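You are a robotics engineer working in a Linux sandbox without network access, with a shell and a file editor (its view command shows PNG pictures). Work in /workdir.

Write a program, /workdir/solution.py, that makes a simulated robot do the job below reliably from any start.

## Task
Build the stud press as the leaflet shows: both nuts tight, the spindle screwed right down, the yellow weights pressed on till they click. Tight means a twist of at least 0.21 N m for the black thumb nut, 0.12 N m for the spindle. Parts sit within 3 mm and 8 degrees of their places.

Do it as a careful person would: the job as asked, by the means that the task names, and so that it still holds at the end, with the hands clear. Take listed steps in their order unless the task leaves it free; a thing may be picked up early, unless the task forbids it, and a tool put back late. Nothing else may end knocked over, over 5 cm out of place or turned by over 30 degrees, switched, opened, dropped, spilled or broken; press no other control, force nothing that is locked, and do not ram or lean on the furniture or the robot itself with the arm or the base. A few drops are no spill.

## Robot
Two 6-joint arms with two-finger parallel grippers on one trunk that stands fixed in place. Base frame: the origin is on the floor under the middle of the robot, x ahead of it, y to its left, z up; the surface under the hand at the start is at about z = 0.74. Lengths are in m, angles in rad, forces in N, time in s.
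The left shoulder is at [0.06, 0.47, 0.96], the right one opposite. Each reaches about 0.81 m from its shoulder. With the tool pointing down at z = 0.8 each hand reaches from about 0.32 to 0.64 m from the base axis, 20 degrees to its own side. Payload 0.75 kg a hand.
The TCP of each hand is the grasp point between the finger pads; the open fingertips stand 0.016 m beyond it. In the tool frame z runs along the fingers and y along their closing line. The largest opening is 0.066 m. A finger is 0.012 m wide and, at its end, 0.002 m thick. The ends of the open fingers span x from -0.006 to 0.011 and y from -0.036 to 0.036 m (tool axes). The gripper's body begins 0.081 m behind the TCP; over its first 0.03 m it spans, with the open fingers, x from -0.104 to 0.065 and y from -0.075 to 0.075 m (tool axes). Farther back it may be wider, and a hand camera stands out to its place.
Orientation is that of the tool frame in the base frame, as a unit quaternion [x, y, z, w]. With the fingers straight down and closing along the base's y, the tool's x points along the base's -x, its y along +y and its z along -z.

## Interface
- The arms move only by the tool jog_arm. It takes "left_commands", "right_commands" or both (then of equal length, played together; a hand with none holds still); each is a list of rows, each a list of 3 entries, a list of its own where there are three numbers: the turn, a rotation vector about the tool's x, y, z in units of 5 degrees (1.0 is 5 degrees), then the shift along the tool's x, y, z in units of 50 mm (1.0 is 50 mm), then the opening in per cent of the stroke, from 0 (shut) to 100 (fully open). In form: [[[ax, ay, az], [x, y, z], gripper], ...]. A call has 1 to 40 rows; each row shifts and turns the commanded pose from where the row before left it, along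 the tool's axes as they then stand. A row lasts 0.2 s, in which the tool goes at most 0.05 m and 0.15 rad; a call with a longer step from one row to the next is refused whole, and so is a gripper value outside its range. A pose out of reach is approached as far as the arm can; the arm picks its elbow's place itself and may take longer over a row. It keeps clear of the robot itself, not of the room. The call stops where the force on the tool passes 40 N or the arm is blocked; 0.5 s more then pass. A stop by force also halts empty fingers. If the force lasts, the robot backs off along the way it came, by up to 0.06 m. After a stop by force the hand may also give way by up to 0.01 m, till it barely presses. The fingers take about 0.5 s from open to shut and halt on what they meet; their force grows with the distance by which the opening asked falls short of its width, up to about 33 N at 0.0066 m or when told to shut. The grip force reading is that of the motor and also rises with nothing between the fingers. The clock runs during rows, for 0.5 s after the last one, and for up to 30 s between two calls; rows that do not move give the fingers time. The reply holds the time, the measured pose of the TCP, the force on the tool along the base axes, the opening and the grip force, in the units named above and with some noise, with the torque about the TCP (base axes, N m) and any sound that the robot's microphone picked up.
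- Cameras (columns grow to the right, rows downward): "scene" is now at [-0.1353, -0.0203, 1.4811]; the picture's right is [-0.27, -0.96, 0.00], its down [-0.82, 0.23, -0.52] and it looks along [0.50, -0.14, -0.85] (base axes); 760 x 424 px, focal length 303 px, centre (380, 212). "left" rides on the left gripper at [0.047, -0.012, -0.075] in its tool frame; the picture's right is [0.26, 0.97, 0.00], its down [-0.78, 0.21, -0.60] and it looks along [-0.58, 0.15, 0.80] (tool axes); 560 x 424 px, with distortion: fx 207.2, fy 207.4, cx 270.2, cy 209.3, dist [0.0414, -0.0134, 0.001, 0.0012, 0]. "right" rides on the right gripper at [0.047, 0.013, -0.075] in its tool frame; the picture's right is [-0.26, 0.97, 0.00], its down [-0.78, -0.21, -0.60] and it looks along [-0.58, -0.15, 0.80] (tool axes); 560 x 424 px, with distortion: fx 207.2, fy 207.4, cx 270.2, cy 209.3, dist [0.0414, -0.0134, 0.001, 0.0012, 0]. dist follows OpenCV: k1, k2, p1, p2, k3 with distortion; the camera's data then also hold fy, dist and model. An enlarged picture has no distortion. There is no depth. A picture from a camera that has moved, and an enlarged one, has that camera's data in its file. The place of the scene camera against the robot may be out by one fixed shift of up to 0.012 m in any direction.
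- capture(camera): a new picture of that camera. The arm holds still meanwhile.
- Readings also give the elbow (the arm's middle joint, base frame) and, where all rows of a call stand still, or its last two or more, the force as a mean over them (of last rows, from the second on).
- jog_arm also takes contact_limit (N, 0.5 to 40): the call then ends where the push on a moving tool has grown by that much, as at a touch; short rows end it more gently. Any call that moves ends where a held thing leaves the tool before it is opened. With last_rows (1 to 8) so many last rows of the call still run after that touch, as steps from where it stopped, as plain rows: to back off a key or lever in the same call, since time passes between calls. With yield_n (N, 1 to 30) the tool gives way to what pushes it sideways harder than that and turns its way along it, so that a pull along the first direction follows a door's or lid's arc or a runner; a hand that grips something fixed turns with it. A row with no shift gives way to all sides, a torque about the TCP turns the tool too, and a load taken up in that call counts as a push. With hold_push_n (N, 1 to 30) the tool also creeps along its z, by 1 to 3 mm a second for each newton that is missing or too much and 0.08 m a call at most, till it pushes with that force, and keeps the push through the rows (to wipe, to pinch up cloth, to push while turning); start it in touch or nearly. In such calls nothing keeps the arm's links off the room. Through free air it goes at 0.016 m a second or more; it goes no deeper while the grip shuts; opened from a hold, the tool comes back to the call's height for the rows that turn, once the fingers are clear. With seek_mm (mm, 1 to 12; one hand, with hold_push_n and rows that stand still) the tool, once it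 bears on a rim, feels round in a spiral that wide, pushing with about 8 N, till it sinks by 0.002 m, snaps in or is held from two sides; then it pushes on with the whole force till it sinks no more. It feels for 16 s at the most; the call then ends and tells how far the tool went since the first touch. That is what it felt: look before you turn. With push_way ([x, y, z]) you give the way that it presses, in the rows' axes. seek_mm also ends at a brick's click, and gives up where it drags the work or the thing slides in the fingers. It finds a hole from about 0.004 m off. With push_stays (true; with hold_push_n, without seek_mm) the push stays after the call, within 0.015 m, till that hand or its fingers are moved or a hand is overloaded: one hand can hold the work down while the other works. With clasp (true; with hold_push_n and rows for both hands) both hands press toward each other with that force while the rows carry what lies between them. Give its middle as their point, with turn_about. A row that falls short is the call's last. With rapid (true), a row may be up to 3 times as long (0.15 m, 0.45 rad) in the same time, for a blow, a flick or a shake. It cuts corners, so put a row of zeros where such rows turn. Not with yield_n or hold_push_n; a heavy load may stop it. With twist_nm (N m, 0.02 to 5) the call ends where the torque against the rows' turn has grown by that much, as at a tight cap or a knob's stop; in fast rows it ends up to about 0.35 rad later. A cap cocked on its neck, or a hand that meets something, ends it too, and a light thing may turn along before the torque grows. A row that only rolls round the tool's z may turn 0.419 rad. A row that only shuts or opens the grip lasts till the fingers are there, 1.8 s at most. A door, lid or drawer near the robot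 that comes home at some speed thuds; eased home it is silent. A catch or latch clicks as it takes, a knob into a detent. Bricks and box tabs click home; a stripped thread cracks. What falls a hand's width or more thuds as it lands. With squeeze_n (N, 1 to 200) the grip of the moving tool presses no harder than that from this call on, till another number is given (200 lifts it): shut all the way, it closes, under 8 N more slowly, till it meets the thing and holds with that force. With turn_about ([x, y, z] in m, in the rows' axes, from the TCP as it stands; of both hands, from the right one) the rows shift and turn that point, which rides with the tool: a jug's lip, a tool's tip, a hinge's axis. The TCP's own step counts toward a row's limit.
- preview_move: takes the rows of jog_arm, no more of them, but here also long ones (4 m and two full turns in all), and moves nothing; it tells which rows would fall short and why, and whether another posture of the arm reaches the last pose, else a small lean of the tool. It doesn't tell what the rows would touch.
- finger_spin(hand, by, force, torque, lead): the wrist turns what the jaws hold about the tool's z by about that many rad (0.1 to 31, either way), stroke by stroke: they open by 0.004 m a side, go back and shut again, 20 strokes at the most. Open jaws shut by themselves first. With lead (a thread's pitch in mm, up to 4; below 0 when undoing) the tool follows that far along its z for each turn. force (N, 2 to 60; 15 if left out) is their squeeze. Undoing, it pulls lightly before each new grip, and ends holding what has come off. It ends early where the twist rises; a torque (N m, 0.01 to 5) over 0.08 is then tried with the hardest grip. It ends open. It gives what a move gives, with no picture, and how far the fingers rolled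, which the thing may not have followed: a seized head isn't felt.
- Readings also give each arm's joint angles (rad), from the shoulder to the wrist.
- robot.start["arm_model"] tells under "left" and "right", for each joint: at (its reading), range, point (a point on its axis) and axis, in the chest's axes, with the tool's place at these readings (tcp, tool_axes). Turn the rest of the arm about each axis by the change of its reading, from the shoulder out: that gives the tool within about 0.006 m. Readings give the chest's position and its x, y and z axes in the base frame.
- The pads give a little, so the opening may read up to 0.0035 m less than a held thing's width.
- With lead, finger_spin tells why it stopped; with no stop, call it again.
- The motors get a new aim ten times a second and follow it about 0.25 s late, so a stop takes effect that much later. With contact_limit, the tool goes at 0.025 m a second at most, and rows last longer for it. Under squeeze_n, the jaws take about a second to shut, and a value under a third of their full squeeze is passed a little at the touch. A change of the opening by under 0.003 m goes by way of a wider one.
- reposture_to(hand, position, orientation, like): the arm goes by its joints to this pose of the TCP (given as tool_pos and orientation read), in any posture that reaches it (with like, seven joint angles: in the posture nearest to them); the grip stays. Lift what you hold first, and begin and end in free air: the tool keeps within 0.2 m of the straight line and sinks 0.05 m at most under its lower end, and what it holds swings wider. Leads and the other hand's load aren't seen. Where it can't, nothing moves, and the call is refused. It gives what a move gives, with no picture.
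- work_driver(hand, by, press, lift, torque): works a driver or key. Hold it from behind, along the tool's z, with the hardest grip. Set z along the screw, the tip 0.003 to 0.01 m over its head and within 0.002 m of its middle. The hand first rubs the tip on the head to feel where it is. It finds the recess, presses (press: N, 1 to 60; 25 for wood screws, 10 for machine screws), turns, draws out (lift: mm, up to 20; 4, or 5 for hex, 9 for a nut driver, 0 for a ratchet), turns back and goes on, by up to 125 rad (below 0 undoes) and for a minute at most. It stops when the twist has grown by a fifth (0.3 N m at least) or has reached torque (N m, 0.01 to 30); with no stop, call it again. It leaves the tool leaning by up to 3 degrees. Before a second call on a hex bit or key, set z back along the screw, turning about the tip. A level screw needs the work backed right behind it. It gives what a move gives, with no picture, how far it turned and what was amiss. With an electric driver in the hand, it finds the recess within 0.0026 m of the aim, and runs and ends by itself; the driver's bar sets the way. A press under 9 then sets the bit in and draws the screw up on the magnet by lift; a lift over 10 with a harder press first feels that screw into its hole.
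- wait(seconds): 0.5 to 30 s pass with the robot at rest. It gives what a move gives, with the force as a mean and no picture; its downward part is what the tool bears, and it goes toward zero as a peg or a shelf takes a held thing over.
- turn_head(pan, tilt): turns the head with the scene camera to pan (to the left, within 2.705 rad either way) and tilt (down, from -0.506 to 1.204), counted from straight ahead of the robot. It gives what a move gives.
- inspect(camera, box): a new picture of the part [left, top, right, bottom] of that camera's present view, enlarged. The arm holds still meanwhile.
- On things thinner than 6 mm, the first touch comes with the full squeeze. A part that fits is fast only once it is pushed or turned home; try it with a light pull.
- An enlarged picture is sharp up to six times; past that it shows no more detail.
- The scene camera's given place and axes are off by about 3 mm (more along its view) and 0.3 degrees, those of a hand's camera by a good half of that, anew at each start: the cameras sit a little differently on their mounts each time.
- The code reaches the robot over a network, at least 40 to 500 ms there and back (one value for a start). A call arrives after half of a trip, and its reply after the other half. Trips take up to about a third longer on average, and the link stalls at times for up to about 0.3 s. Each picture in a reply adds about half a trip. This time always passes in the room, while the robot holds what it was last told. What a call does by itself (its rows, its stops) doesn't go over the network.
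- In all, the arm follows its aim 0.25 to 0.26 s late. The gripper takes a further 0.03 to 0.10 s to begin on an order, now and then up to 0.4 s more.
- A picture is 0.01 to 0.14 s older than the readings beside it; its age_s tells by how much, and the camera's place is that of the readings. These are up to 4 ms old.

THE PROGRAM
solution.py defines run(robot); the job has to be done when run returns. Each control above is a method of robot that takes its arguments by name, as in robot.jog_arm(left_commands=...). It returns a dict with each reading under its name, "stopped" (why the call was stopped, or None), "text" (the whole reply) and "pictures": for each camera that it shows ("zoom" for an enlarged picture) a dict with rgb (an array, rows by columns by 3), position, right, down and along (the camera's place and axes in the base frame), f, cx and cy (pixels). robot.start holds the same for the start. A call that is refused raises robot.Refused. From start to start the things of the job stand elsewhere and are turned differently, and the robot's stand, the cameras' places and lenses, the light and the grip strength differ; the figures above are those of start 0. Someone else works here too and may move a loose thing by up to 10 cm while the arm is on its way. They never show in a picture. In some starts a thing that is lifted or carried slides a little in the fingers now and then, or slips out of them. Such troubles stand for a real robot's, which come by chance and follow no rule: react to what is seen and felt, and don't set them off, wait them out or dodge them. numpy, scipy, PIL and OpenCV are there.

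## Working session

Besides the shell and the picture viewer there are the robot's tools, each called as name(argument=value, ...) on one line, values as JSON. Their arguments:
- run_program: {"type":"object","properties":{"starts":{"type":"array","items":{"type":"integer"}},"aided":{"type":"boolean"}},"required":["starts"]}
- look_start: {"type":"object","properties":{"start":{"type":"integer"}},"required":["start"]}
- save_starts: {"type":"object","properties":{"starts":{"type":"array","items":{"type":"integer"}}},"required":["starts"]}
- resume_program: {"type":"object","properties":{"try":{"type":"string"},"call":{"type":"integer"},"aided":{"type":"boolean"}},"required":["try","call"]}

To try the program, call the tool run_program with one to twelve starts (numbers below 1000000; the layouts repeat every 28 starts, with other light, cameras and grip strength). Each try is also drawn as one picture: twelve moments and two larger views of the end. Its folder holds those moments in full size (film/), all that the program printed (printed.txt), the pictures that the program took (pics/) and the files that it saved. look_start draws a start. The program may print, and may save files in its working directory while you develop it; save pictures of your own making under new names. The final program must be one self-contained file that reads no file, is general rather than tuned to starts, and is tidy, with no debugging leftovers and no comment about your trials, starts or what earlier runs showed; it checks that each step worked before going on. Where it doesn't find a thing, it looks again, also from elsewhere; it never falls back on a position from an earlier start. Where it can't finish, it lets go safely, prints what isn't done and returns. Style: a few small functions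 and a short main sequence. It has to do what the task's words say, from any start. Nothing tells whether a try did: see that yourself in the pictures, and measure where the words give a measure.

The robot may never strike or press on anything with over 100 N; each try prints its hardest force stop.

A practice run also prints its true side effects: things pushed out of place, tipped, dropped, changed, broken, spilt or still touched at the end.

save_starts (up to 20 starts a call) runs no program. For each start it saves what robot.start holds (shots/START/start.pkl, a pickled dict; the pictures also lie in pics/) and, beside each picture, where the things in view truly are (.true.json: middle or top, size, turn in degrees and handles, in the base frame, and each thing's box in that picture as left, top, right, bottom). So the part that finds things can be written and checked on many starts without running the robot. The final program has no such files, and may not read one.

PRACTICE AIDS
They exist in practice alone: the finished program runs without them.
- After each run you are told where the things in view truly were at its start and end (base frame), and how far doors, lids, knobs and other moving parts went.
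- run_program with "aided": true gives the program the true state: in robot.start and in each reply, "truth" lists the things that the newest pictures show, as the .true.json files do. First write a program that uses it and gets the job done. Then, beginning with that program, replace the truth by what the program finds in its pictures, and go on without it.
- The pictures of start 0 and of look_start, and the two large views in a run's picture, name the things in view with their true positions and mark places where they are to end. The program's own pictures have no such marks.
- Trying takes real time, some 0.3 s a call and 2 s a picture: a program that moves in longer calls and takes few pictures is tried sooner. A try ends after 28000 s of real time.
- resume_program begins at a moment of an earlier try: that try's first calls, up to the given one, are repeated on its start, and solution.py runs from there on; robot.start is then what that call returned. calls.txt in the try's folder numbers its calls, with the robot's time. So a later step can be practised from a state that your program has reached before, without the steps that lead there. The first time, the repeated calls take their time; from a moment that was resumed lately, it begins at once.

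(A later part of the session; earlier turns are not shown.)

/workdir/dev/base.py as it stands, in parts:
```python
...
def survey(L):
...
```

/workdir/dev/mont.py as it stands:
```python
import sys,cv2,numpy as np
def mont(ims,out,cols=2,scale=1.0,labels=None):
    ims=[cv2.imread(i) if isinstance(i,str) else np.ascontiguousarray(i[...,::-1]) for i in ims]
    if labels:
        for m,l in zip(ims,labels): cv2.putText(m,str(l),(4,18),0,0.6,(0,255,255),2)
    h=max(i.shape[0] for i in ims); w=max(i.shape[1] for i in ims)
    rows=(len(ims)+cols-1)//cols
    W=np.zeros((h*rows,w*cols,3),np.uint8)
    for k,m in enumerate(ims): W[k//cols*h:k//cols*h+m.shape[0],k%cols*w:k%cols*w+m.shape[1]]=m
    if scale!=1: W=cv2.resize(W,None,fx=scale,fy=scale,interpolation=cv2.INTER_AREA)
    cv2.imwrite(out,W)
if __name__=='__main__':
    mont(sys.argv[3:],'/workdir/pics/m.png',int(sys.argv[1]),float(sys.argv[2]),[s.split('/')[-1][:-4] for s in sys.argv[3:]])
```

View /workdir/pics/m.png

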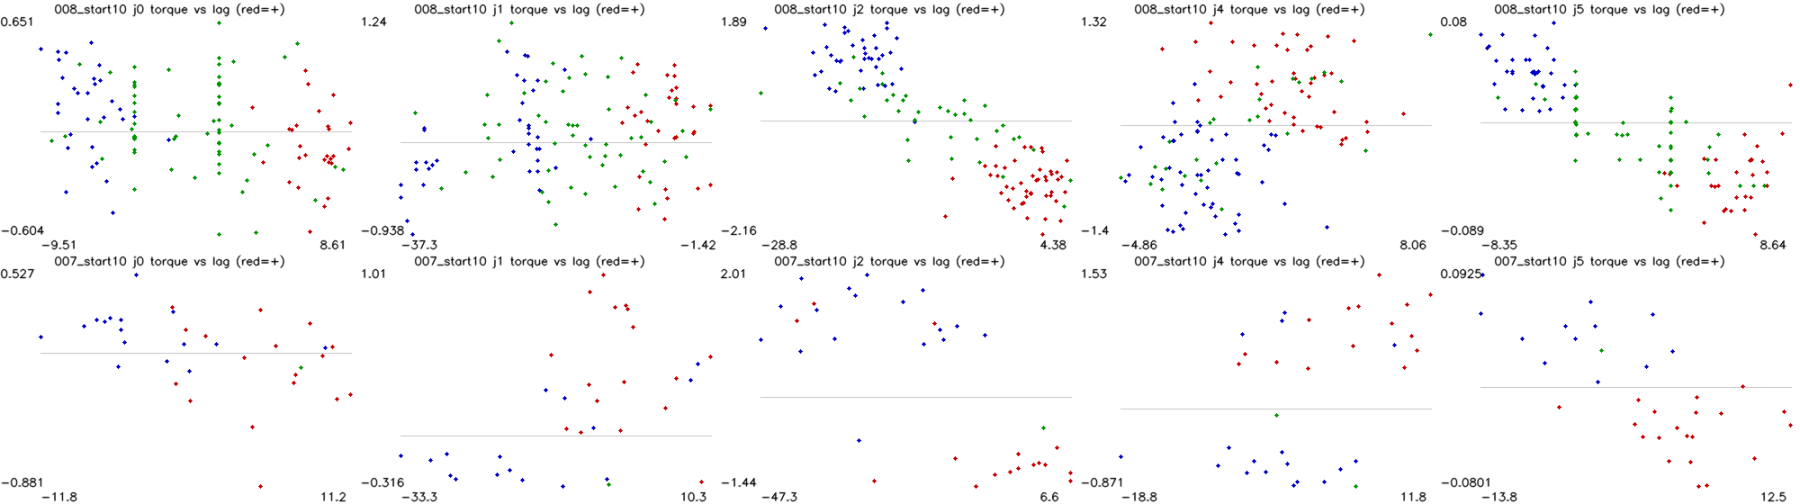

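```bash
mkdir -p /workdir/src; cd /workdir/src; cat > a_math.py <<'EOF'
"""Builds the stud press of the leaflet with both arms.

The grain of the bench, mapped once by the scene camera, is the reference by which the hand
cameras find where the hands truly are. Parts are found by colour, measured by fitting their
edges, and looked at again before each grip, in the fingers, and after each fitting.
"""
import itertools

import cv2
import numpy as np
from scipy.optimize import least_squares

cv2.setNumThreads(1)
MM = 0.001
DEG = np.pi / 180
BENCH = 0.74
EX, EY, EZ = np.eye(3)


class Trouble(Exception):
    """A step did not work."""


# ---------------------------------------------------------------- poses (4 x 4 matrices)

def rot(vector):
    return cv2.Rodrigues(np.asarray(vector, float))[0]


def rotvec(R):
    skew = np.array([R[2, 1] - R[1, 2], R[0, 2] - R[2, 0], R[1, 0] - R[0, 1]]) / 2
    sine, cosine = np.linalg.norm(skew), (np.trace(R) - 1) / 2
    if cosine < -0.9:
        return cv2.Rodrigues(np.ascontiguousarray(R))[0].ravel()
    return skew * (np.arctan2(sine, cosine) / sine if sine > 1e-9 else 1)


def pose(position=(0, 0, 0), R=None):
    T = np.eye(4)
    T[:3, 3] = position
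    if R is not None:
        T[:3, :3] = R
    return T


def turned(axis, angle):
    return pose(R=rot(np.asarray(axis) * angle))


def upright(x, y, z=BENCH, yaw=0.0):
    return pose((x, y, z), rot(EZ * yaw))


def inverse(T):
    return pose(-T[:3, :3].T @ T[:3, 3], T[:3, :3].T)


def carry(T, points):
    return np.asarray(points) @ T[:3, :3].T + T[:3, 3]


def nudged(T, step):
    """T shifted by step[:3] and turned by step[3:] about its own origin, in base axes."""
    return pose(T[:3, 3] + step[:3], rot(step[3:]) @ T[:3, :3])


def difference(A, B):
    """The step that takes B to A."""
    return np.r_[A[:3, 3] - B[:3, 3], rotvec(A[:3, :3] @ B[:3, :3].T)]


def raised(T, height):
    return pose(T[:3, 3] + EZ * height, T[:3, :3])


def unit(v):
    return v / np.maximum(np.linalg.norm(v, axis=-1, keepdims=True), 1e-12)


def norm(v):
    return float(np.linalg.norm(v))


def heading(T):
    return float(np.arctan2(T[1, 0], T[0, 0]))


def lean(T):
    return float(np.arccos(np.clip(T[2, 2], -1, 1)))


def wrapped(angle, period=2 * np.pi):
    return (angle + period / 2) % period - period / 2


def square_axes(columns):
    u, _, vt = np.linalg.svd(np.column_stack(columns))
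    return u @ vt


def from_quaternion(q):
    q = np.asarray(q, float)
    return rot(unit(q[:3]) * 2 * np.arctan2(norm(q[:3]), q[3]))


def pointing_down(position, yaw=0.0, tilt=(0, 0)):
    """A tool pose with the fingers down, then leant by the horizontal rotation vector tilt."""
    return pose(position, rot([*tilt, 0]) @ rot(EZ * yaw) @ np.diag([-1.0, 1, -1]))

EOF
cat > b_view.py <<'EOF'

# ---------------------------------------------------------------- pictures and the bench map

class View:
    """A picture with its lens and its camera pose T."""

    def __init__(self, picture):
        self.rgb = np.ascontiguousarray(picture["rgb"])
        self.T = pose(picture["position"], square_axes([picture[k] for k in ("right", "down", "along")]))
        self.focal = np.array([picture["f"], picture.get("fy", picture["f"])])
        self.centre = np.array([picture["cx"], picture["cy"]])
        self.dist = np.array(picture.get("dist", np.zeros(5)), float)
        self.size = np.array(self.rgb.shape[1::-1])
        self.blocked = np.zeros(self.rgb.shape[:2], np.uint8)

    @property
    def eye(self):
        return self.T[:3, 3]

    def project(self, points):
        local = (np.asarray(points) - self.eye) @ self.T[:3, :3]
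        depth = np.maximum(local[..., 2], 1e-4)
        x, y = (np.clip(local[..., k] / depth, -1.6, 1.6) for k in (0, 1))
        if self.dist.any():
            k1, k2, p1, p2, k3 = self.dist
            r2 = x * x + y * y
            gain = 1 + r2 * (k1 + r2 * (k2 + r2 * k3))
            x, y = (x * gain + 2 * p1 * x * y + p2 * (r2 + 2 * x * x),
                    y * gain + 2 * p2 * x * y + p1 * (r2 + 2 * y * y))
        return np.stack([x, y], -1) * self.focal + self.centre

    def shows(self, pixels, margin=2):
        inside = ((pixels >= margin) & (pixels <= self.size - 1 - margin)).all(-1)
        return inside & (sample(self.blocked, pixels, cv2.INTER_NEAREST) == 0)


def sample(image, pixels, method=cv2.INTER_LINEAR):
    pixels = np.asarray(pixels, np.float32)
    if pixels.size == 0:
        return np.zeros(pixels.shape[:-1] + image.shape[2:], image.dtype)
    where = pixels if pixels.ndim == 3 else pixels.reshape(1, -1, 2)
    return cv2.remap(image, where, None, method).reshape(pixels.shape[:-1] + image.shape[2:])


def blur(image, sigma):
    return cv2.GaussianBlur(image, (0, 0), sigma)


def on_bench(T, rays):
    """Where rays (camera axes) from the camera pose T meet the bench."""
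    rays = rays @ T[:3, :3].T
    return T[:3, 3] + rays * (BENCH - T[2, 3]) / rays[..., 2:]


def is_green(rgb):
    r, g, b = cv2.split(blur(rgb, 1).astype(np.float32) + 3)
    return (g > 0.97 * r) & (g > 1.12 * b) & (g > 30)


def peak_offset(a, b, c):
    return 0.5 * (a - c) / np.minimum(a - 2 * b + c, -1e-9)


class BenchMap:
    """The grain of the bench top, at one cell a millimetre."""
    CORNER, CELLS, PATCH = np.array([0.10, -0.72]), (720, 1440), 17

    def __init__(self, views):
        rows, columns = np.meshgrid(*map(np.arange, self.CELLS), indexing="ij")
        self.points = np.dstack([self.CORNER[0] + rows * MM, self.CORNER[1] + columns * MM,
                                 np.full(self.CELLS, BENCH)]).astype(np.float32)
        self.grain, seen = np.zeros(self.CELLS, np.float32), np.zeros(self.CELLS, np.float32)
        for view in views:
            middle = on_bench(view.T, np.r_[(view.size / 2 - view.centre) / view.focal, 1])
            window = self.window(middle, 0.3)
            grain, mask = self.flatten(view, window)
            self.grain[window] += grain
            seen[window] += mask
        self.grain /= np.maximum(seen, 1)
        self.bare = seen > 0

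    def cell(self, point):
        return np.round((np.asarray(point)[..., :2] - self.CORNER) / MM).astype(int)

    def window(self, point, reach):
        return tuple(slice(int(np.clip(c - reach / MM, 0, n - 9)), int(np.clip(c + reach / MM, 9, n)))
                     for c, n in zip(self.cell(point), self.CELLS))

    def flatten(self, view, window):
        pixels = view.project(self.points[window])
        green = (is_green(view.rgb) & (view.blocked == 0)).astype(np.uint8)
        mask = sample(cv2.erode(green, np.ones((5, 5), np.uint8), borderValue=0), pixels, cv2.INTER_NEAREST)
        mask = mask.astype(np.float32)
        shade = sample(np.log(view.rgb.sum(-1, dtype=np.float32) + 10), pixels)

        def mean(values, sigma):
            return blur(values * mask, sigma) / (blur(mask, sigma) + 1e-6)

        grain = (mean(shade, 0.9) - mean(shade, 3.5)) * mask
        return grain / np.sqrt(mean(grain * grain, 8) + 1e-5), mask

    def matches(self, view, search):
        """Rays of the view (camera axes) and the points of the map that they show."""
        window = self.window(view.eye, min(1.5 * (view.eye[2] - BENCH), 0.36))
        grain, mask = self.flatten(view, window)
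        half, wide = self.PATCH, self.PATCH + search
        usable = cv2.blur(mask * self.bare[window], (2 * half + 1,) * 2)[half:-half:12, half:-half:12] > 0.6
        spots = np.argwhere(usable) * 12 + half
        seen, mapped = [], []
        for i, j in spots[::len(spots) // 150 + 1]:
            row, column = i + window[0].start, j + window[1].start
            if min(row, column, self.CELLS[0] - 1 - row, self.CELLS[1] - 1 - column) < wide:
                continue
            fit = cv2.matchTemplate(self.grain[row - wide:row + wide + 1, column - wide:column + wide + 1],
                                    grain[i - half:i + half + 1, j - half:j + half + 1], cv2.TM_CCOEFF_NORMED)
            _, best, _, (b, a) = cv2.minMaxLoc(fit)
            if best > 0.4 and 0 < min(a, b) and max(a, b) < 2 * search:
                shift = [a + peak_offset(*fit[a - 1:a + 2, b]) - search,
                         b + peak_offset(*fit[a, b - 1:b + 2]) - search, 0]
                seen.append(self.points[row, column])
                mapped.append(seen[-1] + np.array(shift) * MM)
        if len(seen) < 15:
            return None
        seen, mapped = np.array(seen, float), np.array(mapped, float)
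        _, agree = cv2.findHomography(seen[:, :2] / MM, mapped[:, :2] / MM, cv2.RANSAC, 1 + search / 40)
        if agree is None or agree.sum() < max(15, 0.3 * len(seen)):
            return None
        agree = agree.ravel() > 0
        return carry(inverse(view.T), seen[agree]), mapped[agree]

    def locate(self, view, searches):
        """Corrects the view's pose by the grain and gives the matches, or None if too few show."""
        for search in searches:
            found = self.matches(view, search)
            if found is None:
                return None
            rays, points = found
            trust = np.r_[[1 / MM] * 3, [4 / DEG] * 3] * (0.5 if search < 10 else 0.005)
            step = least_squares(
                lambda s: np.r_[(on_bench(nudged(view.T, s), rays) - points)[:, :2].ravel() / MM, s * trust],
                np.zeros(6), x_scale=MM, loss="soft_l1", f_scale=0.4, max_nfev=8).x
            view.T = nudged(view.T, step)
        return found

EOF
cat > c_arm.py <<'EOF'

# ---------------------------------------------------------------- the arms

JOINTS = [0, 1, 3, 4, 5, 6]
DEAD_BAND = np.array([6.5, 12, 10, 3, 3.5, 6]) * 1e-3
SAG = np.array([0, -17, -12, 0, 1.5, 0]) * 1e-3
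STROKE = 0.066


class Arm:
    """One arm: its kinematics, their calibration, and moves that allow for the joints' friction."""

    def __init__(self, robot, name):
        self.robot, self.name, self.side = robot, name, 1 if name == "left" else -1
        model, chest = robot.start["arm_model"][name], np.array(robot.start["chest position"])
        self.rest, self.limits = (np.array(model[k])[JOINTS] for k in ("at", "range"))
        self.axes = unit(np.array(model["axis"])[JOINTS])
        self.points = np.array(model["point"])[JOINTS] + chest
        self.rest_tool = pose(model["tcp"] + chest, square_axes(model["tool_axes"]))
        self.read_mount = inverse(self.rest_tool) @ View(robot.start["pictures"][name]).T
        self.mount, self.offsets, self.fix = self.read_mount, np.zeros(6), np.eye(4)
        self.lag, self.opening = SAG.copy(), STROKE
        self.note(robot.start)

    def chain(self, q):
        """The tool pose at the joint angles q, with each joint's axis and a point on it."""
        R, t, axes, points = np.eye(3), np.zeros(3), np.empty((6, 3)), np.empty((6, 3))
        for k in range(6):
            axes[k], points[k] = R @ self.axes[k], R @ self.points[k] + t
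            R = R @ rot(self.axes[k] * (q[k] - self.rest[k]))
            t = points[k] - R @ self.points[k]
        return pose(t, R) @ self.rest_tool, axes, points

    def jacobian(self, q):
        T, axes, points = self.chain(q)
        return T, np.vstack([np.cross(axes, T[:3, 3] - points).T, axes.T])

    def tool_at(self, q):
        return self.fix @ self.chain(q + self.offsets)[0]

    @property
    def tool(self):
        return self.tool_at(self.q)

    def joints_for(self, T, q):
        """The readings near q that put the tool at T, or None if it is out of easy reach."""
        T = inverse(self.fix) @ T
        if norm(carry(T, self.wrist) - self.points[1]) > self.span:
            return None
        for _ in range(25):
            now, J = self.jacobian(q + self.offsets)
            step = np.linalg.solve(J.T @ J + 1e-6 * np.eye(6), J.T @ difference(T, now))
            q = q + step / max(1, abs(step).max() / 0.5)
            if abs(step).max() < 2e-4:
                inside = (q > self.limits[:, 0] + 0.06) & (q < self.limits[:, 1] - 0.06)
                return q if inside.all() and q[4] > 0.2 else None
        return None

    @property
    def wrist(self):
        return carry(inverse(self.rest_tool), self.points[4])

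    @property
    def span(self):
        return 0.985 * (norm(self.points[2] - self.points[1]) + norm(self.points[4] - self.points[2]))

    def joints_behind(self, T, q, turn_noise):
        """Joint readings q, sharpened by the tool pose T that was read with them."""
        now, J = self.jacobian(q)
        weights = np.r_[[1 / 6e-5] * 3, [1 / turn_noise] * 3][:, None] ** 2
        return q + np.linalg.solve(J.T @ (weights * J) + np.eye(6) / 6e-4 ** 2,
                                   (weights * J).T @ difference(T, now))

    def note(self, reply):
        self.reply = reply
        read = pose(self.read("tool_pos"), from_quaternion(self.read("orientation")))
        self.q = self.joints_behind(read, self.read("joint angles")[JOINTS], 7e-4)
        self.gap = float(self.read("finger_gap"))
        return reply

    def read(self, what):
        return np.array(self.reply[f"{self.name}_{what}"])

    def play(self, rows, **options):
        percent = float(np.clip(100 * self.opening / STROKE, 0, 100))
        rows = [[list(turn / (5 * DEG)), list(shift / 0.05), percent] for turn, shift in rows]
        return self.note(self.robot.jog_arm(**{self.name + "_commands": rows}, **options))

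    def stand(self, count=1, **options):
        return self.play([(np.zeros(3), np.zeros(3))] * count, **options)

    def follow(self, path, still=0, **options):
        """Goes through the joint readings in path, leading each joint by its dead band."""
        first, lag, way = self.q, self.lag, np.zeros(6)
        rows, aim, mark = [], self.chain(first + lag)[0], first
        for q in path:
            moving = abs(q - mark) > 6e-4
            way, mark = np.where(moving, np.sign(q - mark), way), np.where(moving, q, mark)
            lag = SAG + way * np.maximum(0.85 * DEAD_BAND, way * (lag - SAG))
            goal = self.chain(q + lag)[0]
            step = difference(goal, aim)
            count = int(max(norm(step[:3]) / 0.049, norm(step[3:]) / 0.149)) + 1
            for _ in range(count):
                rows.append((aim[:3, :3].T @ step[3:] / count, aim[:3, :3].T @ step[:3] / count))
                aim = nudged(aim, step / count)
        rows += [(np.zeros(3), np.zeros(3))] * still
        for begin in range(0, len(rows), 40):
            if self.play(rows[begin:begin + 40], **options)["stopped"]:
                self.lag = SAG.copy()
                return False
        slid = way * (self.q - first) > 1.5e-3
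        stuck = np.clip(path[-1] + lag - self.q - SAG, -2.5 * DEAD_BAND, 2.5 * DEAD_BAND)
        self.lag = SAG + np.where(slid, way * DEAD_BAND, stuck)
        return True

    def line(self, goal, q=None, stride=0.03, end=None):
        """Joint readings for a straight move of the tool from q to goal, or None."""
        q = self.q if q is None else q
        end = self.joints_for(goal, q) if end is None else end
        if end is None:
            return None
        start, first, path = self.tool_at(q)[:3, 3], q, []
        count = int(max(norm(goal[:3, 3] - start) / stride, abs(end - q)[[0, 3, 5]].max() / 0.11,
                        norm(difference(goal, self.tool_at(q))[3:]) / 0.11)) + 1
        for part in np.arange(1, count) / count:
            between = first + part * (end - first)
            q = self.joints_for(pose(start + part * (goal[:3, 3] - start), self.tool_at(between)[:3, :3]), between)
            if q is None:
                return None
            path.append(q)
        return path + [end]

    def move(self, goal, stride=0.03, **options):
        path = self.line(goal, stride=stride)
        if path is None:
            raise Trouble(f"the {self.name} hand can't reach there")
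        return self.follow(path, **options)

    def settle(self, goal, across=0.4 * MM, along=1.0 * MM, turn=0.5 * DEG, tries=7):
        """Corrects until the tool is at goal; the light wrist joints take up the last of the error."""
        for _ in range(tries):
            error = difference(goal, self.tool)
            if norm(error[:2]) < across and abs(error[2]) < along and norm(error[3:]) < turn:
                return True
            J = self.jacobian(self.q)[1]
            scale = np.r_[across, across, along, turn, turn, turn]
            fine = np.r_[0, 0, 0, np.linalg.lstsq(J[:, 3:] / scale[:, None], error / scale, rcond=None)[0]]
            left = (error - J @ fine) / scale
            if max(norm(left[:2]), abs(left[2]), norm(left[3:])) < 0.8:
                self.follow([self.q + fine])
            elif not self.move(goal):
                return False
        return False

    def grip(self, opening, **options):
        self.opening = opening
        return self.stand(**options)

    def snap(self):
        """A picture of the hand camera, posed by the calibrated arm, and the joint readings with it."""
        view = View(self.robot.capture(camera=self.name)["pictures"][self.name])
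        self.q = self.joints_behind(view.T @ inverse(self.read_mount), self.q, 1e-4)
        view.T = self.chain(self.q + self.offsets)[0] @ self.mount
        return view

    def look(self, bench):
        view = self.snap()
        expected = view.T
        if not bench.locate(view, [5]):
            view.T = expected
        self.fix = view.T @ inverse(expected)
        return view

EOF
cat > d_calib.py <<'EOF'

# ---------------------------------------------------------------- calibration

def scene_view(robot, wide, point, width=128):
    """An enlarged scene picture round a point, posed like the wide view."""
    middle = np.clip(wide.project(point), [width / 2, width * 0.28], wide.size - [width / 2, width * 0.28])
    box = np.r_[middle - [width / 2, width * 0.28], middle + [width / 2, width * 0.28]]
    view = View(robot.inspect(camera="scene", box=[int(v) for v in box])["pictures"]["zoom"])
    view.T = wide.T
    return view


def scene_tiles(robot, wide):
    spots = [(0.64, y) for y in (0.5, 0.17, -0.16, -0.49)] + [(0.34, y) for y in (0.54, 0.27, 0, -0.27, -0.54)]
    return [scene_view(robot, wide, (x, y, BENCH + 0.01)) for x, y in spots]


def calibration_poses(arm):
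    """Hand poses high over the bench that differ in place, roll and lean."""
    spots = [(0.33, 0.33, 0.00, 1.0, 0.0, 0.0), (0.43, 0.36, 0.00, -0.9, 0.0, -0.3),
             (0.44, 0.20, 0.02, -1.9, -0.3, -0.1), (0.33, 0.06, 0.00, -1.0, 0.0, 0.0),
             (0.31, 0.13, 0.01, 0.6, 0.35, 0.1), (0.36, 0.24, 0.02, 1.9, 0.0, 0.15)]
    s = arm.side
    return [pointing_down((x, s * y, BENCH + 0.21 + z), s * yaw, (s * a, b)) for x, y, z, yaw, a, b in spots]


def calibrate(arms, wide, shots):
    """Fits the scene camera's pose and each arm's joint offsets and camera mount to the shots."""
    spread = np.r_[[10 * MM] * 3, [0.3 * DEG] * 3,
                   np.tile(np.r_[[1 * DEG] * 3, [3 * DEG] * 3, [1.7 * MM] * 3, [0.17 * DEG] * 3], 2),
                   np.tile(np.r_[[0.2 * MM] * 3, [0.04 * DEG] * 3], len(shots))]
    pairs = [(rays[::len(rays) // 50 + 1], carry(inverse(wide.T), points)[::len(rays) // 50 + 1])
             for _, _, rays, points in shots]

    def arm_terms(x, arm):
        terms = x[6 + 12 * arms.index(arm):]
        return terms[:6], nudged(arm.read_mount, terms[6:12])

    def misses(scaled):
        x, found = scaled * spread, [scaled]
        scene = nudged(wide.T, x[:6])
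        for k, ((arm, q, _, _), (rays, scene_rays)) in enumerate(zip(shots, pairs)):
            offsets, mount = arm_terms(x, arm)
            camera = nudged(arm.chain(q + offsets)[0] @ mount, x[30 + 6 * k:36 + 6 * k])
            found.append((on_bench(camera, rays) - on_bench(scene, scene_rays))[:, :2].ravel() / (0.3 * MM))
        return np.concatenate(found)

    x = least_squares(misses, np.zeros(len(spread)), max_nfev=5, method="trf", x_scale=30.0).x * spread
    wide.T = nudged(wide.T, x[:6])
    for arm in arms:
        arm.offsets, arm.mount = arm_terms(x, arm)

EOF
cat > ../build.sh <<'EOF'
#!/bin/bash
# usage: build.sh main_file  -> solution.py
cd /workdir; cat src/[a-y]_*.py "$@" > solution.py; python3 -m py_compile solution.py
EOF
chmod +x ../build.sh
cat > ../dev/rec.py <<'EOF'
import pickle,time,numpy as np
np.set_printoptions(precision=2,suppress=True,linewidth=170)
class Rec:
    """logs all calls"""
    def __init__(s,robot): s._r=robot; s.start=robot.start; s.Refused=robot.Refused; s.log=[('start',{},robot.start)]; s.truth={}; s._t(robot.start)
    def _t(s,r):
        for t in r.get('truth',[]):
            L=s.truth.setdefault(t['name'],[])
            L[:]=[u for u in L if np.hypot(*(np.array(u['centre'])-t['centre'])[:2])>0.012]+[t]
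    def __getattr__(s,n):
        def f(**k):
            r=getattr(s._r,n)(**k); s.log.append((n,k,r)); s._t(r); return r
        return f
    def save(s): pickle.dump(s.log,open('log.pkl','wb'))
EOF
cat > ../dev/x1.py <<'EOF'

import sys,os,time,pickle; sys.path.insert(0,'/workdir/dev')
from rec import Rec
def setup(robot):
    arms=[Arm(robot,'left'),Arm(robot,'right')]
    park=lambda a: pointing_down((0.24,a.side*0.47,1.10))
    for a in arms: a.move(raised(a.tool,0.05)); a.move(park(a),stride=0.045)
    robot.turn_head(pan=0,tilt=0.9)
    wide=View(robot.capture(camera='scene')['pictures']['scene'])
    tiles=scene_tiles(robot,wide); t=time.process_time()
    bench=BenchMap(tiles); shots=[]
    for a in arms:
        for T in calibration_poses(a):
            a.move(T,stride=0.045,still=2); v=a.snap(); f=bench.locate(v,[45,12,5])
            if f: shots.append((a,a.q,*f))
            else: print('no fix')
        a.move(park(a),stride=0.045)
    T0=wide.T; calibrate(arms,wide,shots)
    for v in tiles: v.T=wide.T
    bench=BenchMap(tiles)
    d=difference(wide.T,T0); print('scene',d[:3]/MM,d[3:]/DEG,'cpu',time.process_time()-t)
    for a in arms: print(a.offsets/DEG,difference(a.mount,a.read_mount)[:3]/MM)
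    return arms,wide,tiles,bench,park
def run(robot):
    robot=Rec(robot)
    arms,wide,tiles,bench,park=setup(robot)
    out=[('scene',v.__dict__) for v in tiles]
    for a in arms:
        for nm,L in list(robot.truth.items()):
            for t in L:
                c=np.array(t['centre'])
                if (c[1]*a.side<0 and nm!='press bed') or 'section' in nm: continue
                for yaw in (-0.9,0.3):
                    for tl in (0,0.3):
                        away=unit(np.r_[c[:2]-a.points[1][:2],0]); tv=np.cross(away,EZ)[:2]*tl
                        T=pointing_down(np.r_[c[:2],t['foot_top_z'][1]+0.045],yaw-a.side*0.4,tv)
                        hi=pose(np.r_[c[:2]-away[:2]*tl*0.2,max(0.95,T[2,3])],T[:3,:3])
                        if a.line(hi) is not None and a.joints_for(T,a.line(hi)[-1]) is not None: break
                    else: continue
                    n=len(robot.log)
                    a.move(hi,stride=0.045); a.move(T); e0=difference(T,a.tool); ok=a.settle(T); e=difference(T,a.tool)
                    v=a.look(bench); fx=difference(a.tool,a.chain(a.q+a.offsets)[0])
                    print(nm[:12],'first',e0[:3]/MM,'calls',len(robot.log)-n-3,ok,e[:3]/MM,e[3:]/DEG,'fix',fx[:3]/MM,fx[3:]/DEG)
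                    out.append((nm,v.__dict__))
                    if nm!='press bed':
                        u,w_=v.project(c); w=int(np.clip(max(t['size'])*1500,50,130))
                        try:
                            z=View(robot.inspect(camera=a.name,box=[max(0,int(u-w)),max(0,int(w_-w*.75)),int(u+w),int(max(w_+w*.75,w*1.5))])['pictures']['zoom']); z.T=v.T; out.append((nm+' zoom',z.__dict__))
                        except robot.Refused as e: print(e)
                    a.move(hi)
        a.move(park(a),stride=0.045)
    pickle.dump((out,robot.truth),open('views.pkl','wb')); robot.save()
EOF
cd ..; ./build.sh dev/x1.py
```

```text
(no output)
```

run_program(starts=[13,2], aided=true)

```text
start 13: the program ran to its end; ended at 584 s after 437 calls; force stops 0; side effects: none; picture: runs/009_start13/film.png
truly, at the start (base frame, m): press bed middle [0.397, 0.015, 0.817], turned 113.0 degrees; black anvil die middle [0.487, 0.193, 0.783], turned -90.0 degrees; white fence bar middle [0.273, 0.095, 0.748], turned 98.0 degrees; ram plate middle [0.312, 0.439, 0.746], turned -6.0 degrees; steel punch die middle [0.43, 0.234, 0.751], turned -88.0 degrees; blue cross bar middle [0.35, 0.286, 0.748], turned -89.0 degrees; red rubber spring middle [0.401, -0.257, 0.762], turned -158.0 degrees; brass guide bush middle [0.321, -0.296, 0.748], turned -115.0 degrees; thick washer middle [0.251, -0.238, 0.755], turned -77.0 degrees; red rubber spring middle [0.425, -0.197, 0.762], turned 113.0 degrees; brass guide bush middle [0.515, -0.233, 0.748], turned 81.0 degrees; thick washer middle [0.305, -0.225, 0.755], turned -77.0 degrees; black thumb nut middle [0.323, -0.12, 0.747], turned -137.0 degrees; black thumb nut middle [0.444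, -0.13, 0.747], turned 48.0 degrees; spindle middle [0.487, 0.333, 0.787], turned 0.0 degrees; yellow fly weight middle [0.463, -0.319, 0.753], turned -62.0 degrees
truly, at the end (base frame, m): press bed middle [0.397, 0.015, 0.817], turned 113.0 degrees; black anvil die middle [0.487, 0.193, 0.783], turned -90.0 degrees; white fence bar middle [0.273, 0.095, 0.748], turned 98.0 degrees; ram plate middle [0.356, 0.413, 0.746], turned -5.0 degrees; steel punch die middle [0.43, 0.234, 0.751], turned -88.0 degrees; blue cross bar middle [0.35, 0.286, 0.748], turned -89.0 degrees; red rubber spring middle [0.401, -0.257, 0.762], turned -158.0 degrees; brass guide bush middle [0.321, -0.296, 0.748], turned -115.0 degrees; thick washer middle [0.251, -0.238, 0.755], turned -77.0 degrees; red rubber spring middle [0.425, -0.197, 0.762], turned 113.0 degrees; brass guide bush middle [0.515, -0.233, 0.748], turned 81.0 degrees; thick washer middle [0.305, -0.225, 0.755], turned -77.0 degrees; black thumb nut middle [0.323, -0.12, 0.747], turned -137.0 degrees; black thumb nut middle [0.444, -0.13, 0.747], turned 48.0 degrees; spindle middle [0.487, 0.333, 0.787], turned 0.0 degrees; yellow fly weight middle [0.463, -0.319, 0.753], turned -62.0 degrees
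.51 -1.06] [ 0.06 -0.29 -0.06] fix [-0.17 -0.65 -0.46] [-0.06 -0.05 -0.02]
red rubber s first [-0.9  -1.49 -0.45] calls 7 False [-0.7  -0.73 -0.77] [-0.08  0.1   0.08] fix [0.05 0.06 0.18] [ 0.01  0.09 -0.02]
red rubber s first [-2.07 -2.51 -0.86] calls 3 True [-0.09 -0.06  0.63] [-0.06  0.28 -0.14] fix [-0.11 -0.    0.19] [-0.03  0.01  0.02]
red rubber s first [-2.53  0.13 -1.3 ] calls 7 False [-0.83 -0.76  0.04] [-0.2   0.24  0.11] fix [-0.21 -0.36 -0.12] [-0.    0.06 -0.03]
red rubber s first [-1.26 -1.07 -1.21] calls 7 False [-1.2  -0.31  0.29] [-0.14  0.33  0.03] fix [-0.21  0.14  0.19] [-0.03 -0.01  0.01]
brass guide  first [0.39 0.84 1.58] calls 7 False [-1.59 -0.39  0.89] [ 0.01 -0.29  0.27] fix [-0.02  0.19  0.24] [-0.03  0.02  0.03]
brass guide  first [-0.88 -1.16 -0.15] calls 7 False [ 0.69 -0.05  0.07] [ 0.2  -0.05 -0.18] fix [0.03 0.14 0.33] [-0.02 -0.   -0.01]
brass guide  first [-1.71 -0.55 -1.67] calls 2 True [ 0.27  0.25 -0.62] [ 0.24 -0.43 -0.03] fix [-0.74 -0.56 -0.15] [-0.06  0.14 -0.04]
brass guide  first [1.52 1.03 0.05] calls 5 True [-0.22  0.01 -0.44] [-0.05  0.23  0.22] fix [-0.83 -0.36  0.09] [-0.03  0.01  0.  ]
thick washer first [-0.66  0.57  1.41] calls 3 True [0.12 0.13 0.  ] [0.19 0.08 0.03] fix [ 0.17 -0.06  0.12] [-0.   -0.01  0.06]
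thick washer first [-0.61 -0.41 -0.18] calls 7 False [-0.3  -0.01  0.15] [0.07 0.05 0.13] fix [ 0.1  -0.04 -0.07] [ 0.02 -0.16  0.08]
thick washer first [-1.59 -1.28 -0.39] calls 7 False [ 0.06 -1.6  -0.1 ] [-0.4  -0.15 -0.2 ] fix [-0.13 -0.32  0.21] [-0.01  0.03  0.03]
thick washer first [-1.65 -0.7   0.15] calls 7 False [-1.05  0.53  0.04] [0.25 0.21 0.46] fix [0.21 0.22 0.24] [-0.04  0.03 -0.01]
black thumb  first [-0.87 -2.58 -1.83] calls 2 True [-0.25 -0.04 -0.48] [-0.03 -0.04  0.29] fix [-0.05 -0.43  0.17] [-0.08  0.01 -0.01]
black thumb  first [-2.02  0.92 -0.45] calls 5 True [-0.1  -0.35  0.14] [-0.1  -0.33 -0.08] fix [ 0.18 -0.02  0.01] [0.01 0.   0.01]
black thumb  first [-0.9  -2.12 -1.32] calls 3 True [ 0.07 -0.32  0.76] [-0.21 -0.08 -0.3 ] fix [-0.38 -0.37 -0.09] [-0.   -0.01  0.01]
black thumb  first [ 0.78 -0.4   0.85] calls 1 True [ 0.07 -0.19 -0.17] [ 0.01 -0.22  0.01] fix [-0.08 -0.28 -0.52] [-0.07  0.02 -0.01]
yellow fly w first [ 1.6  -0.76 -1.32] calls 7 False [-1.9   0.86  0.29] [0.22 0.58 0.49] fix [-0.43 -0.07 -0.03] [-0.04  0.11 -0.03]
yellow fly w first [-0.47 -0.56 -1.8 ] calls 7 False [ 0.86 -1.17 -0.05] [-0.2  -0.22  0.25] fix [-0.28  0.04  0.11] [-0.04  0.02  0.01]

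start 2: the program crashed; ended at 0 s after 0 calls; force stops 0; side effects: none; picture: runs/009_start2/film.png
truly, at the start (base frame, m): press bed middle [0.462, -0.124, 0.817], turned -79.0 degrees; black anvil die middle [0.529, 0.1, 0.783], turned -89.0 degrees; white fence bar middle [0.303, -0.077, 0.748], turned 151.0 degrees; ram plate middle [0.314, 0.188, 0.746], turned -99.0 degrees; steel punch die middle [0.455, 0.051, 0.765], turned 58.0 degrees; blue cross bar middle [0.384, 0.114, 0.748], turned -95.0 degrees; red rubber spring middle [0.303, -0.215, 0.762], turned 68.0 degrees; brass guide bush middle [0.587, -0.144, 0.748], turned 51.0 degrees; thick washer middle [0.325, -0.456, 0.755], turned -72.0 degrees; red rubber spring middle [0.406, -0.332, 0.762], turned 147.0 degrees; brass guide bush middle [0.288, -0.157, 0.748], turned 67.0 degrees; thick washer middle [0.379, -0.438, 0.755], turned -72.0 degrees; black thumb nut middle [0.305, -0.296, 0.747], turned -158.0 degrees; black thumb nut middle [0.435, -0.274, 0.747], turned 3.0 degrees; spindle middle [0.476, 0.314, 0.751], turned 27.0 degrees; yellow fly weight middle [0.458, -0.466, 0.753], turned -145.0 degrees
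truly, at the end (base frame, m): press bed middle [0.462, -0.124, 0.817], turned -79.0 degrees; black anvil die middle [0.529, 0.1, 0.783], turned -89.0 degrees; white fence bar middle [0.303, -0.077, 0.748], turned 151.0 degrees; ram plate middle [0.314, 0.188, 0.746], turned -99.0 degrees; steel punch die middle [0.455, 0.051, 0.765], turned 58.0 degrees; blue cross bar middle [0.384, 0.114, 0.748], turned -95.0 degrees; red rubber spring middle [0.303, -0.215, 0.762], turned 68.0 degrees; brass guide bush middle [0.587, -0.144, 0.748], turned 51.0 degrees; thick washer middle [0.325, -0.456, 0.755], turned -72.0 degrees; red rubber spring middle [0.406, -0.332, 0.762], turned 147.0 degrees; brass guide bush middle [0.288, -0.157, 0.748], turned 67.0 degrees; thick washer middle [0.379, -0.438, 0.755], turned -72.0 degrees; black thumb nut middle [0.305, -0.296, 0.747], turned -158.0 degrees; black thumb nut middle [0.435, -0.274, 0.747], turned 3.0 degrees; spindle middle [0.476, 0.314, 0.751], turned 27.0 degrees; yellow fly weight middle [0.458, -0.466, 0.753], turned -145.0 degrees
Traceback (most recent call last):
  File "solution.py", line 504, in run
    arms,wide,tiles,bench,park=setup(robot)
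                               ~~~~~^^^^^^^
  File "solution.py", line 485, in setup
    for a in arms: a.move(raised(a.tool,0.05)); a.move(park(a),stride=0.045)
                   ~~~~~~^^^^^^^^^^^^^^^^^^^^^
  File "solution.py", line 389, in move
    raise Trouble(f"the {self.name} hand can't reach there")
<run_path>.Trouble: the left hand can't reach there
```

```bash
cd /workdir; cat runs/009_start13/printed.txt
```

```text
scene [ -8.09 -12.78   0.21] [ 0.05  0.16 -0.08] cpu 6.925514507
[-0.82 -0.49  0.39  2.61  1.06  4.25] [-1.35 -0.95 -0.53]
[ 0.1  -0.25  0.33 -0.52  1.93 -2.74] [-1.73  1.08 -1.87]
press bed first [ 0.23 -0.1   0.81] calls 0 True [ 0.23 -0.1   0.81] [-0.13 -0.43 -0.2 ] fix [-0.59 -0.42  0.72] [-0.11  0.01  0.01]
press bed first [ 0.25 -1.51 -1.21] calls 7 False [ 0.33 -0.84 -0.05] [-0.16 -0.11 -0.08] fix [-0.89  0.73  0.16] [-0.16  0.1   0.  ]
black anvil  first [-0.86  0.14  0.28] calls 7 False [-1.37  0.68 -0.26] [0.3  0.48 0.25] fix [-0.37 -0.75 -0.74] [ 0.08 -0.01 -0.07]
black anvil  first [-3.55  1.64 -3.72] calls 7 False [ 0.35 -0.37 -1.01] [-0.08 -0.31  0.18] fix [-0.35 -0.11 -0.87] [-0.01  0.08 -0.07]
white fence  first [-1.34 -0.28 -1.3 ] calls 7 False [ 0.62 -1.93  0.63] [-0.5  -0.21 -0.04] fix [-0.6  -1.04  0.68] [-0.16  0.04 -0.17]
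white fence  first [-1.03  0.18 -0.72] calls 1 True [ 0.19 -0.35 -0.08] [-0.04 -0.2  -0.16] fix [-0.89 -0.63  0.63] [-0.19 -0.   -0.11]
ram plate first [-2.23  0.07  1.31] calls 7 False [-2.47  0.2  -1.67] [0.19 0.08 0.65] fix [ 0.82 -0.5  -0.36] [ 0.01  0.08 -0.2 ]
ram plate first [-0.51 -0.48  0.29] calls 7 False [-5.03  0.52 -1.76] [-0.11  0.81 -0.06] fix [ 0.72 -0.09 -0.29] [ 0.03  0.15 -0.17]
ram plate first [ 1.78 -0.95 -0.18] calls 3 True [-0.28  0.09 -0.05] [-0.14  0.13  0.14] fix [ 0.53 -0.77 -0.41] [-0.    0.04 -0.16]
ram plate first [-0.27  0.43 -1.57] calls 6 True [ 0.27 -0.25 -0.79] [-0.24  0.2   0.16] fix [ 0.55 -0.35 -0.5 ] [ 0.03  0.11 -0.17]
ram plate first [-1.71  0.68  0.21] calls 6 True [-0.09 -0.24  0.2 ] [-0.25 -0.27  0.02] fix [ 0.47 -1.06 -0.58] [ 0.01  0.06 -0.15]
ram plate first [-0.96  0.26 -0.17] calls 7 False [-1.49  0.58 -0.14] [0.14 0.15 0.08] fix [ 0.56  0.13 -0.75] [-0.02  0.11 -0.13]
steel punch  first [-2.01  0.04 -0.9 ] calls 7 False [-0.45 -1.28 -0.23] [-0.31  0.07  0.21] fix [-0.72 -1.07 -0.63] [-0.03 -0.08 -0.05]
steel punch  first [-0.77  0.78 -0.75] calls 1 True [ 0.16  0.02 -0.48] [ 0.01 -0.02  0.16] fix [ 0.   -0.52 -0.56] [-0.06  0.22 -0.19]
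blue cross b first [-1.25 -0.04  0.34] calls 6 True [-0.16  0.29 -0.63] [-0.14  0.11  0.11] fix [ 0.21 -0.93 -0.26] [-0.13  0.04 -0.12]
blue cross b first [ 0.41  0.92 -0.61] calls 7 False [ 0.59 -0.01  0.56] [ 0.22 -0.08 -0.06] fix [ 0.41 -0.86 -0.13] [-0.03  0.23 -0.23]
spindle first [-0.08  0.45  0.16] calls 7 False [-0.54  0.65  0.19] [0.14 0.04 0.09] fix [ 0.25 -0.39 -0.8 ] [ 0.07 -0.02 -0.04]
spindle first [-0.43  0.18  0.76] calls 7 False [-1.11 -0.56  0.32] [-0.31  0.31 -0.37] fix [-0.02 -0.02 -1.  ] [ 0.07  0.04 -0.1 ]
press bed first [1.08 0.86 1.01] calls 7 False [1.38 2.77 3.81] [ 0.77 -0.71  0.16] fix [-0.2  -0.76 -0.06] [0.05 0.   0.01]
press bed first [-0.1  -0.33 -1.99] calls 7 False [ 0.35 -0.51 -1.06] [ 0.06 -0.29 -0.06] fix [-0.17 -0.65 -0.46] [-0.06 -0.05 -0.02]
red rubber s first [-0.9  -1.49 -0.45] calls 7 False [-0.7  -0.73 -0.77] [-0.08  0.1   0.08] fix [0.05 0.06 0.18] [ 0.01  0.09 -0.02]
red rubber s first [-2.07 -2.51 -0.86] calls 3 True [-0.09 -0.06  0.63] [-0.06  0.28 -0.14] fix [-0.11 -0.    0.19] [-0.03  0.01  0.02]
red rubber s first [-2.53  0.13 -1.3 ] calls 7 False [-0.83 -0.76  0.04] [-0.2   0.24  0.11] fix [-0.21 -0.36 -0.12] [-0.    0.06 -0.03]
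red rubber s first [-1.26 -1.07 -1.21] calls 7 False [-1.2  -0.31  0.29] [-0.14  0.33  0.03] fix [-0.21  0.14  0.19] [-0.03 -0.01  0.01]
brass guide  first [0.39 0.84 1.58] calls 7 False [-1.59 -0.39  0.89] [ 0.01 -0.29  0.27] fix [-0.02  0.19  0.24] [-0.03  0.02  0.03]
brass guide  first [-0.88 -1.16 -0.15] calls 7 False [ 0.69 -0.05  0.07] [ 0.2  -0.05 -0.18] fix [0.03 0.14 0.33] [-0.02 -0.   -0.01]
brass guide  first [-1.71 -0.55 -1.67] calls 2 True [ 0.27  0.25 -0.62] [ 0.24 -0.43 -0.03] fix [-0.74 -0.56 -0.15] [-0.06  0.14 -0.04]
brass guide  first [1.52 1.03 0.05] calls 5 True [-0.22  0.01 -0.44] [-0.05  0.23  0.22] fix [-0.83 -0.36  0.09] [-0.03  0.01  0.  ]
thick washer first [-0.66  0.57  1.41] calls 3 True [0.12 0.13 0.  ] [0.19 0.08 0.03] fix [ 0.17 -0.06  0.12] [-0.   -0.01  0.06]
thick washer first [-0.61 -0.41 -0.18] calls 7 False [-0.3  -0.01  0.15] [0.07 0.05 0.13] fix [ 0.1  -0.04 -0.07] [ 0.02 -0.16  0.08]
thick washer first [-1.59 -1.28 -0.39] calls 7 False [ 0.06 -1.6  -0.1 ] [-0.4  -0.15 -0.2 ] fix [-0.13 -0.32  0.21] [-0.01  0.03  0.03]
thick washer first [-1.65 -0.7   0.15] calls 7 False [-1.05  0.53  0.04] [0.25 0.21 0.46] fix [0.21 0.22 0.24] [-0.04  0.03 -0.01]
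black thumb  first [-0.87 -2.58 -1.83] calls 2 True [-0.25 -0.04 -0.48] [-0.03 -0.04  0.29] fix [-0.05 -0.43  0.17] [-0.08  0.01 -0.01]
black thumb  first [-2.02  0.92 -0.45] calls 5 True [-0.1  -0.35  0.14] [-0.1  -0.33 -0.08] fix [ 0.18 -0.02  0.01] [0.01 0.   0.01]
black thumb  first [-0.9  -2.12 -1.32] calls 3 True [ 0.07 -0.32  0.76] [-0.21 -0.08 -0.3 ] fix [-0.38 -0.37 -0.09] [-0.   -0.01  0.01]
black thumb  first [ 0.78 -0.4   0.85] calls 1 True [ 0.07 -0.19 -0.17] [ 0.01 -0.22  0.01] fix [-0.08 -0.28 -0.52] [-0.07  0.02 -0.01]
yellow fly w first [ 1.6  -0.76 -1.32] calls 7 False [-1.9   0.86  0.29] [0.22 0.58 0.49] fix [-0.43 -0.07 -0.03] [-0.04  0.11 -0.03]
yellow fly w first [-0.47 -0.56 -1.8 ] calls 7 False [ 0.86 -1.17 -0.05] [-0.2  -0.22  0.25] fix [-0.28  0.04  0.11] [-0.04  0.02  0.01]
```

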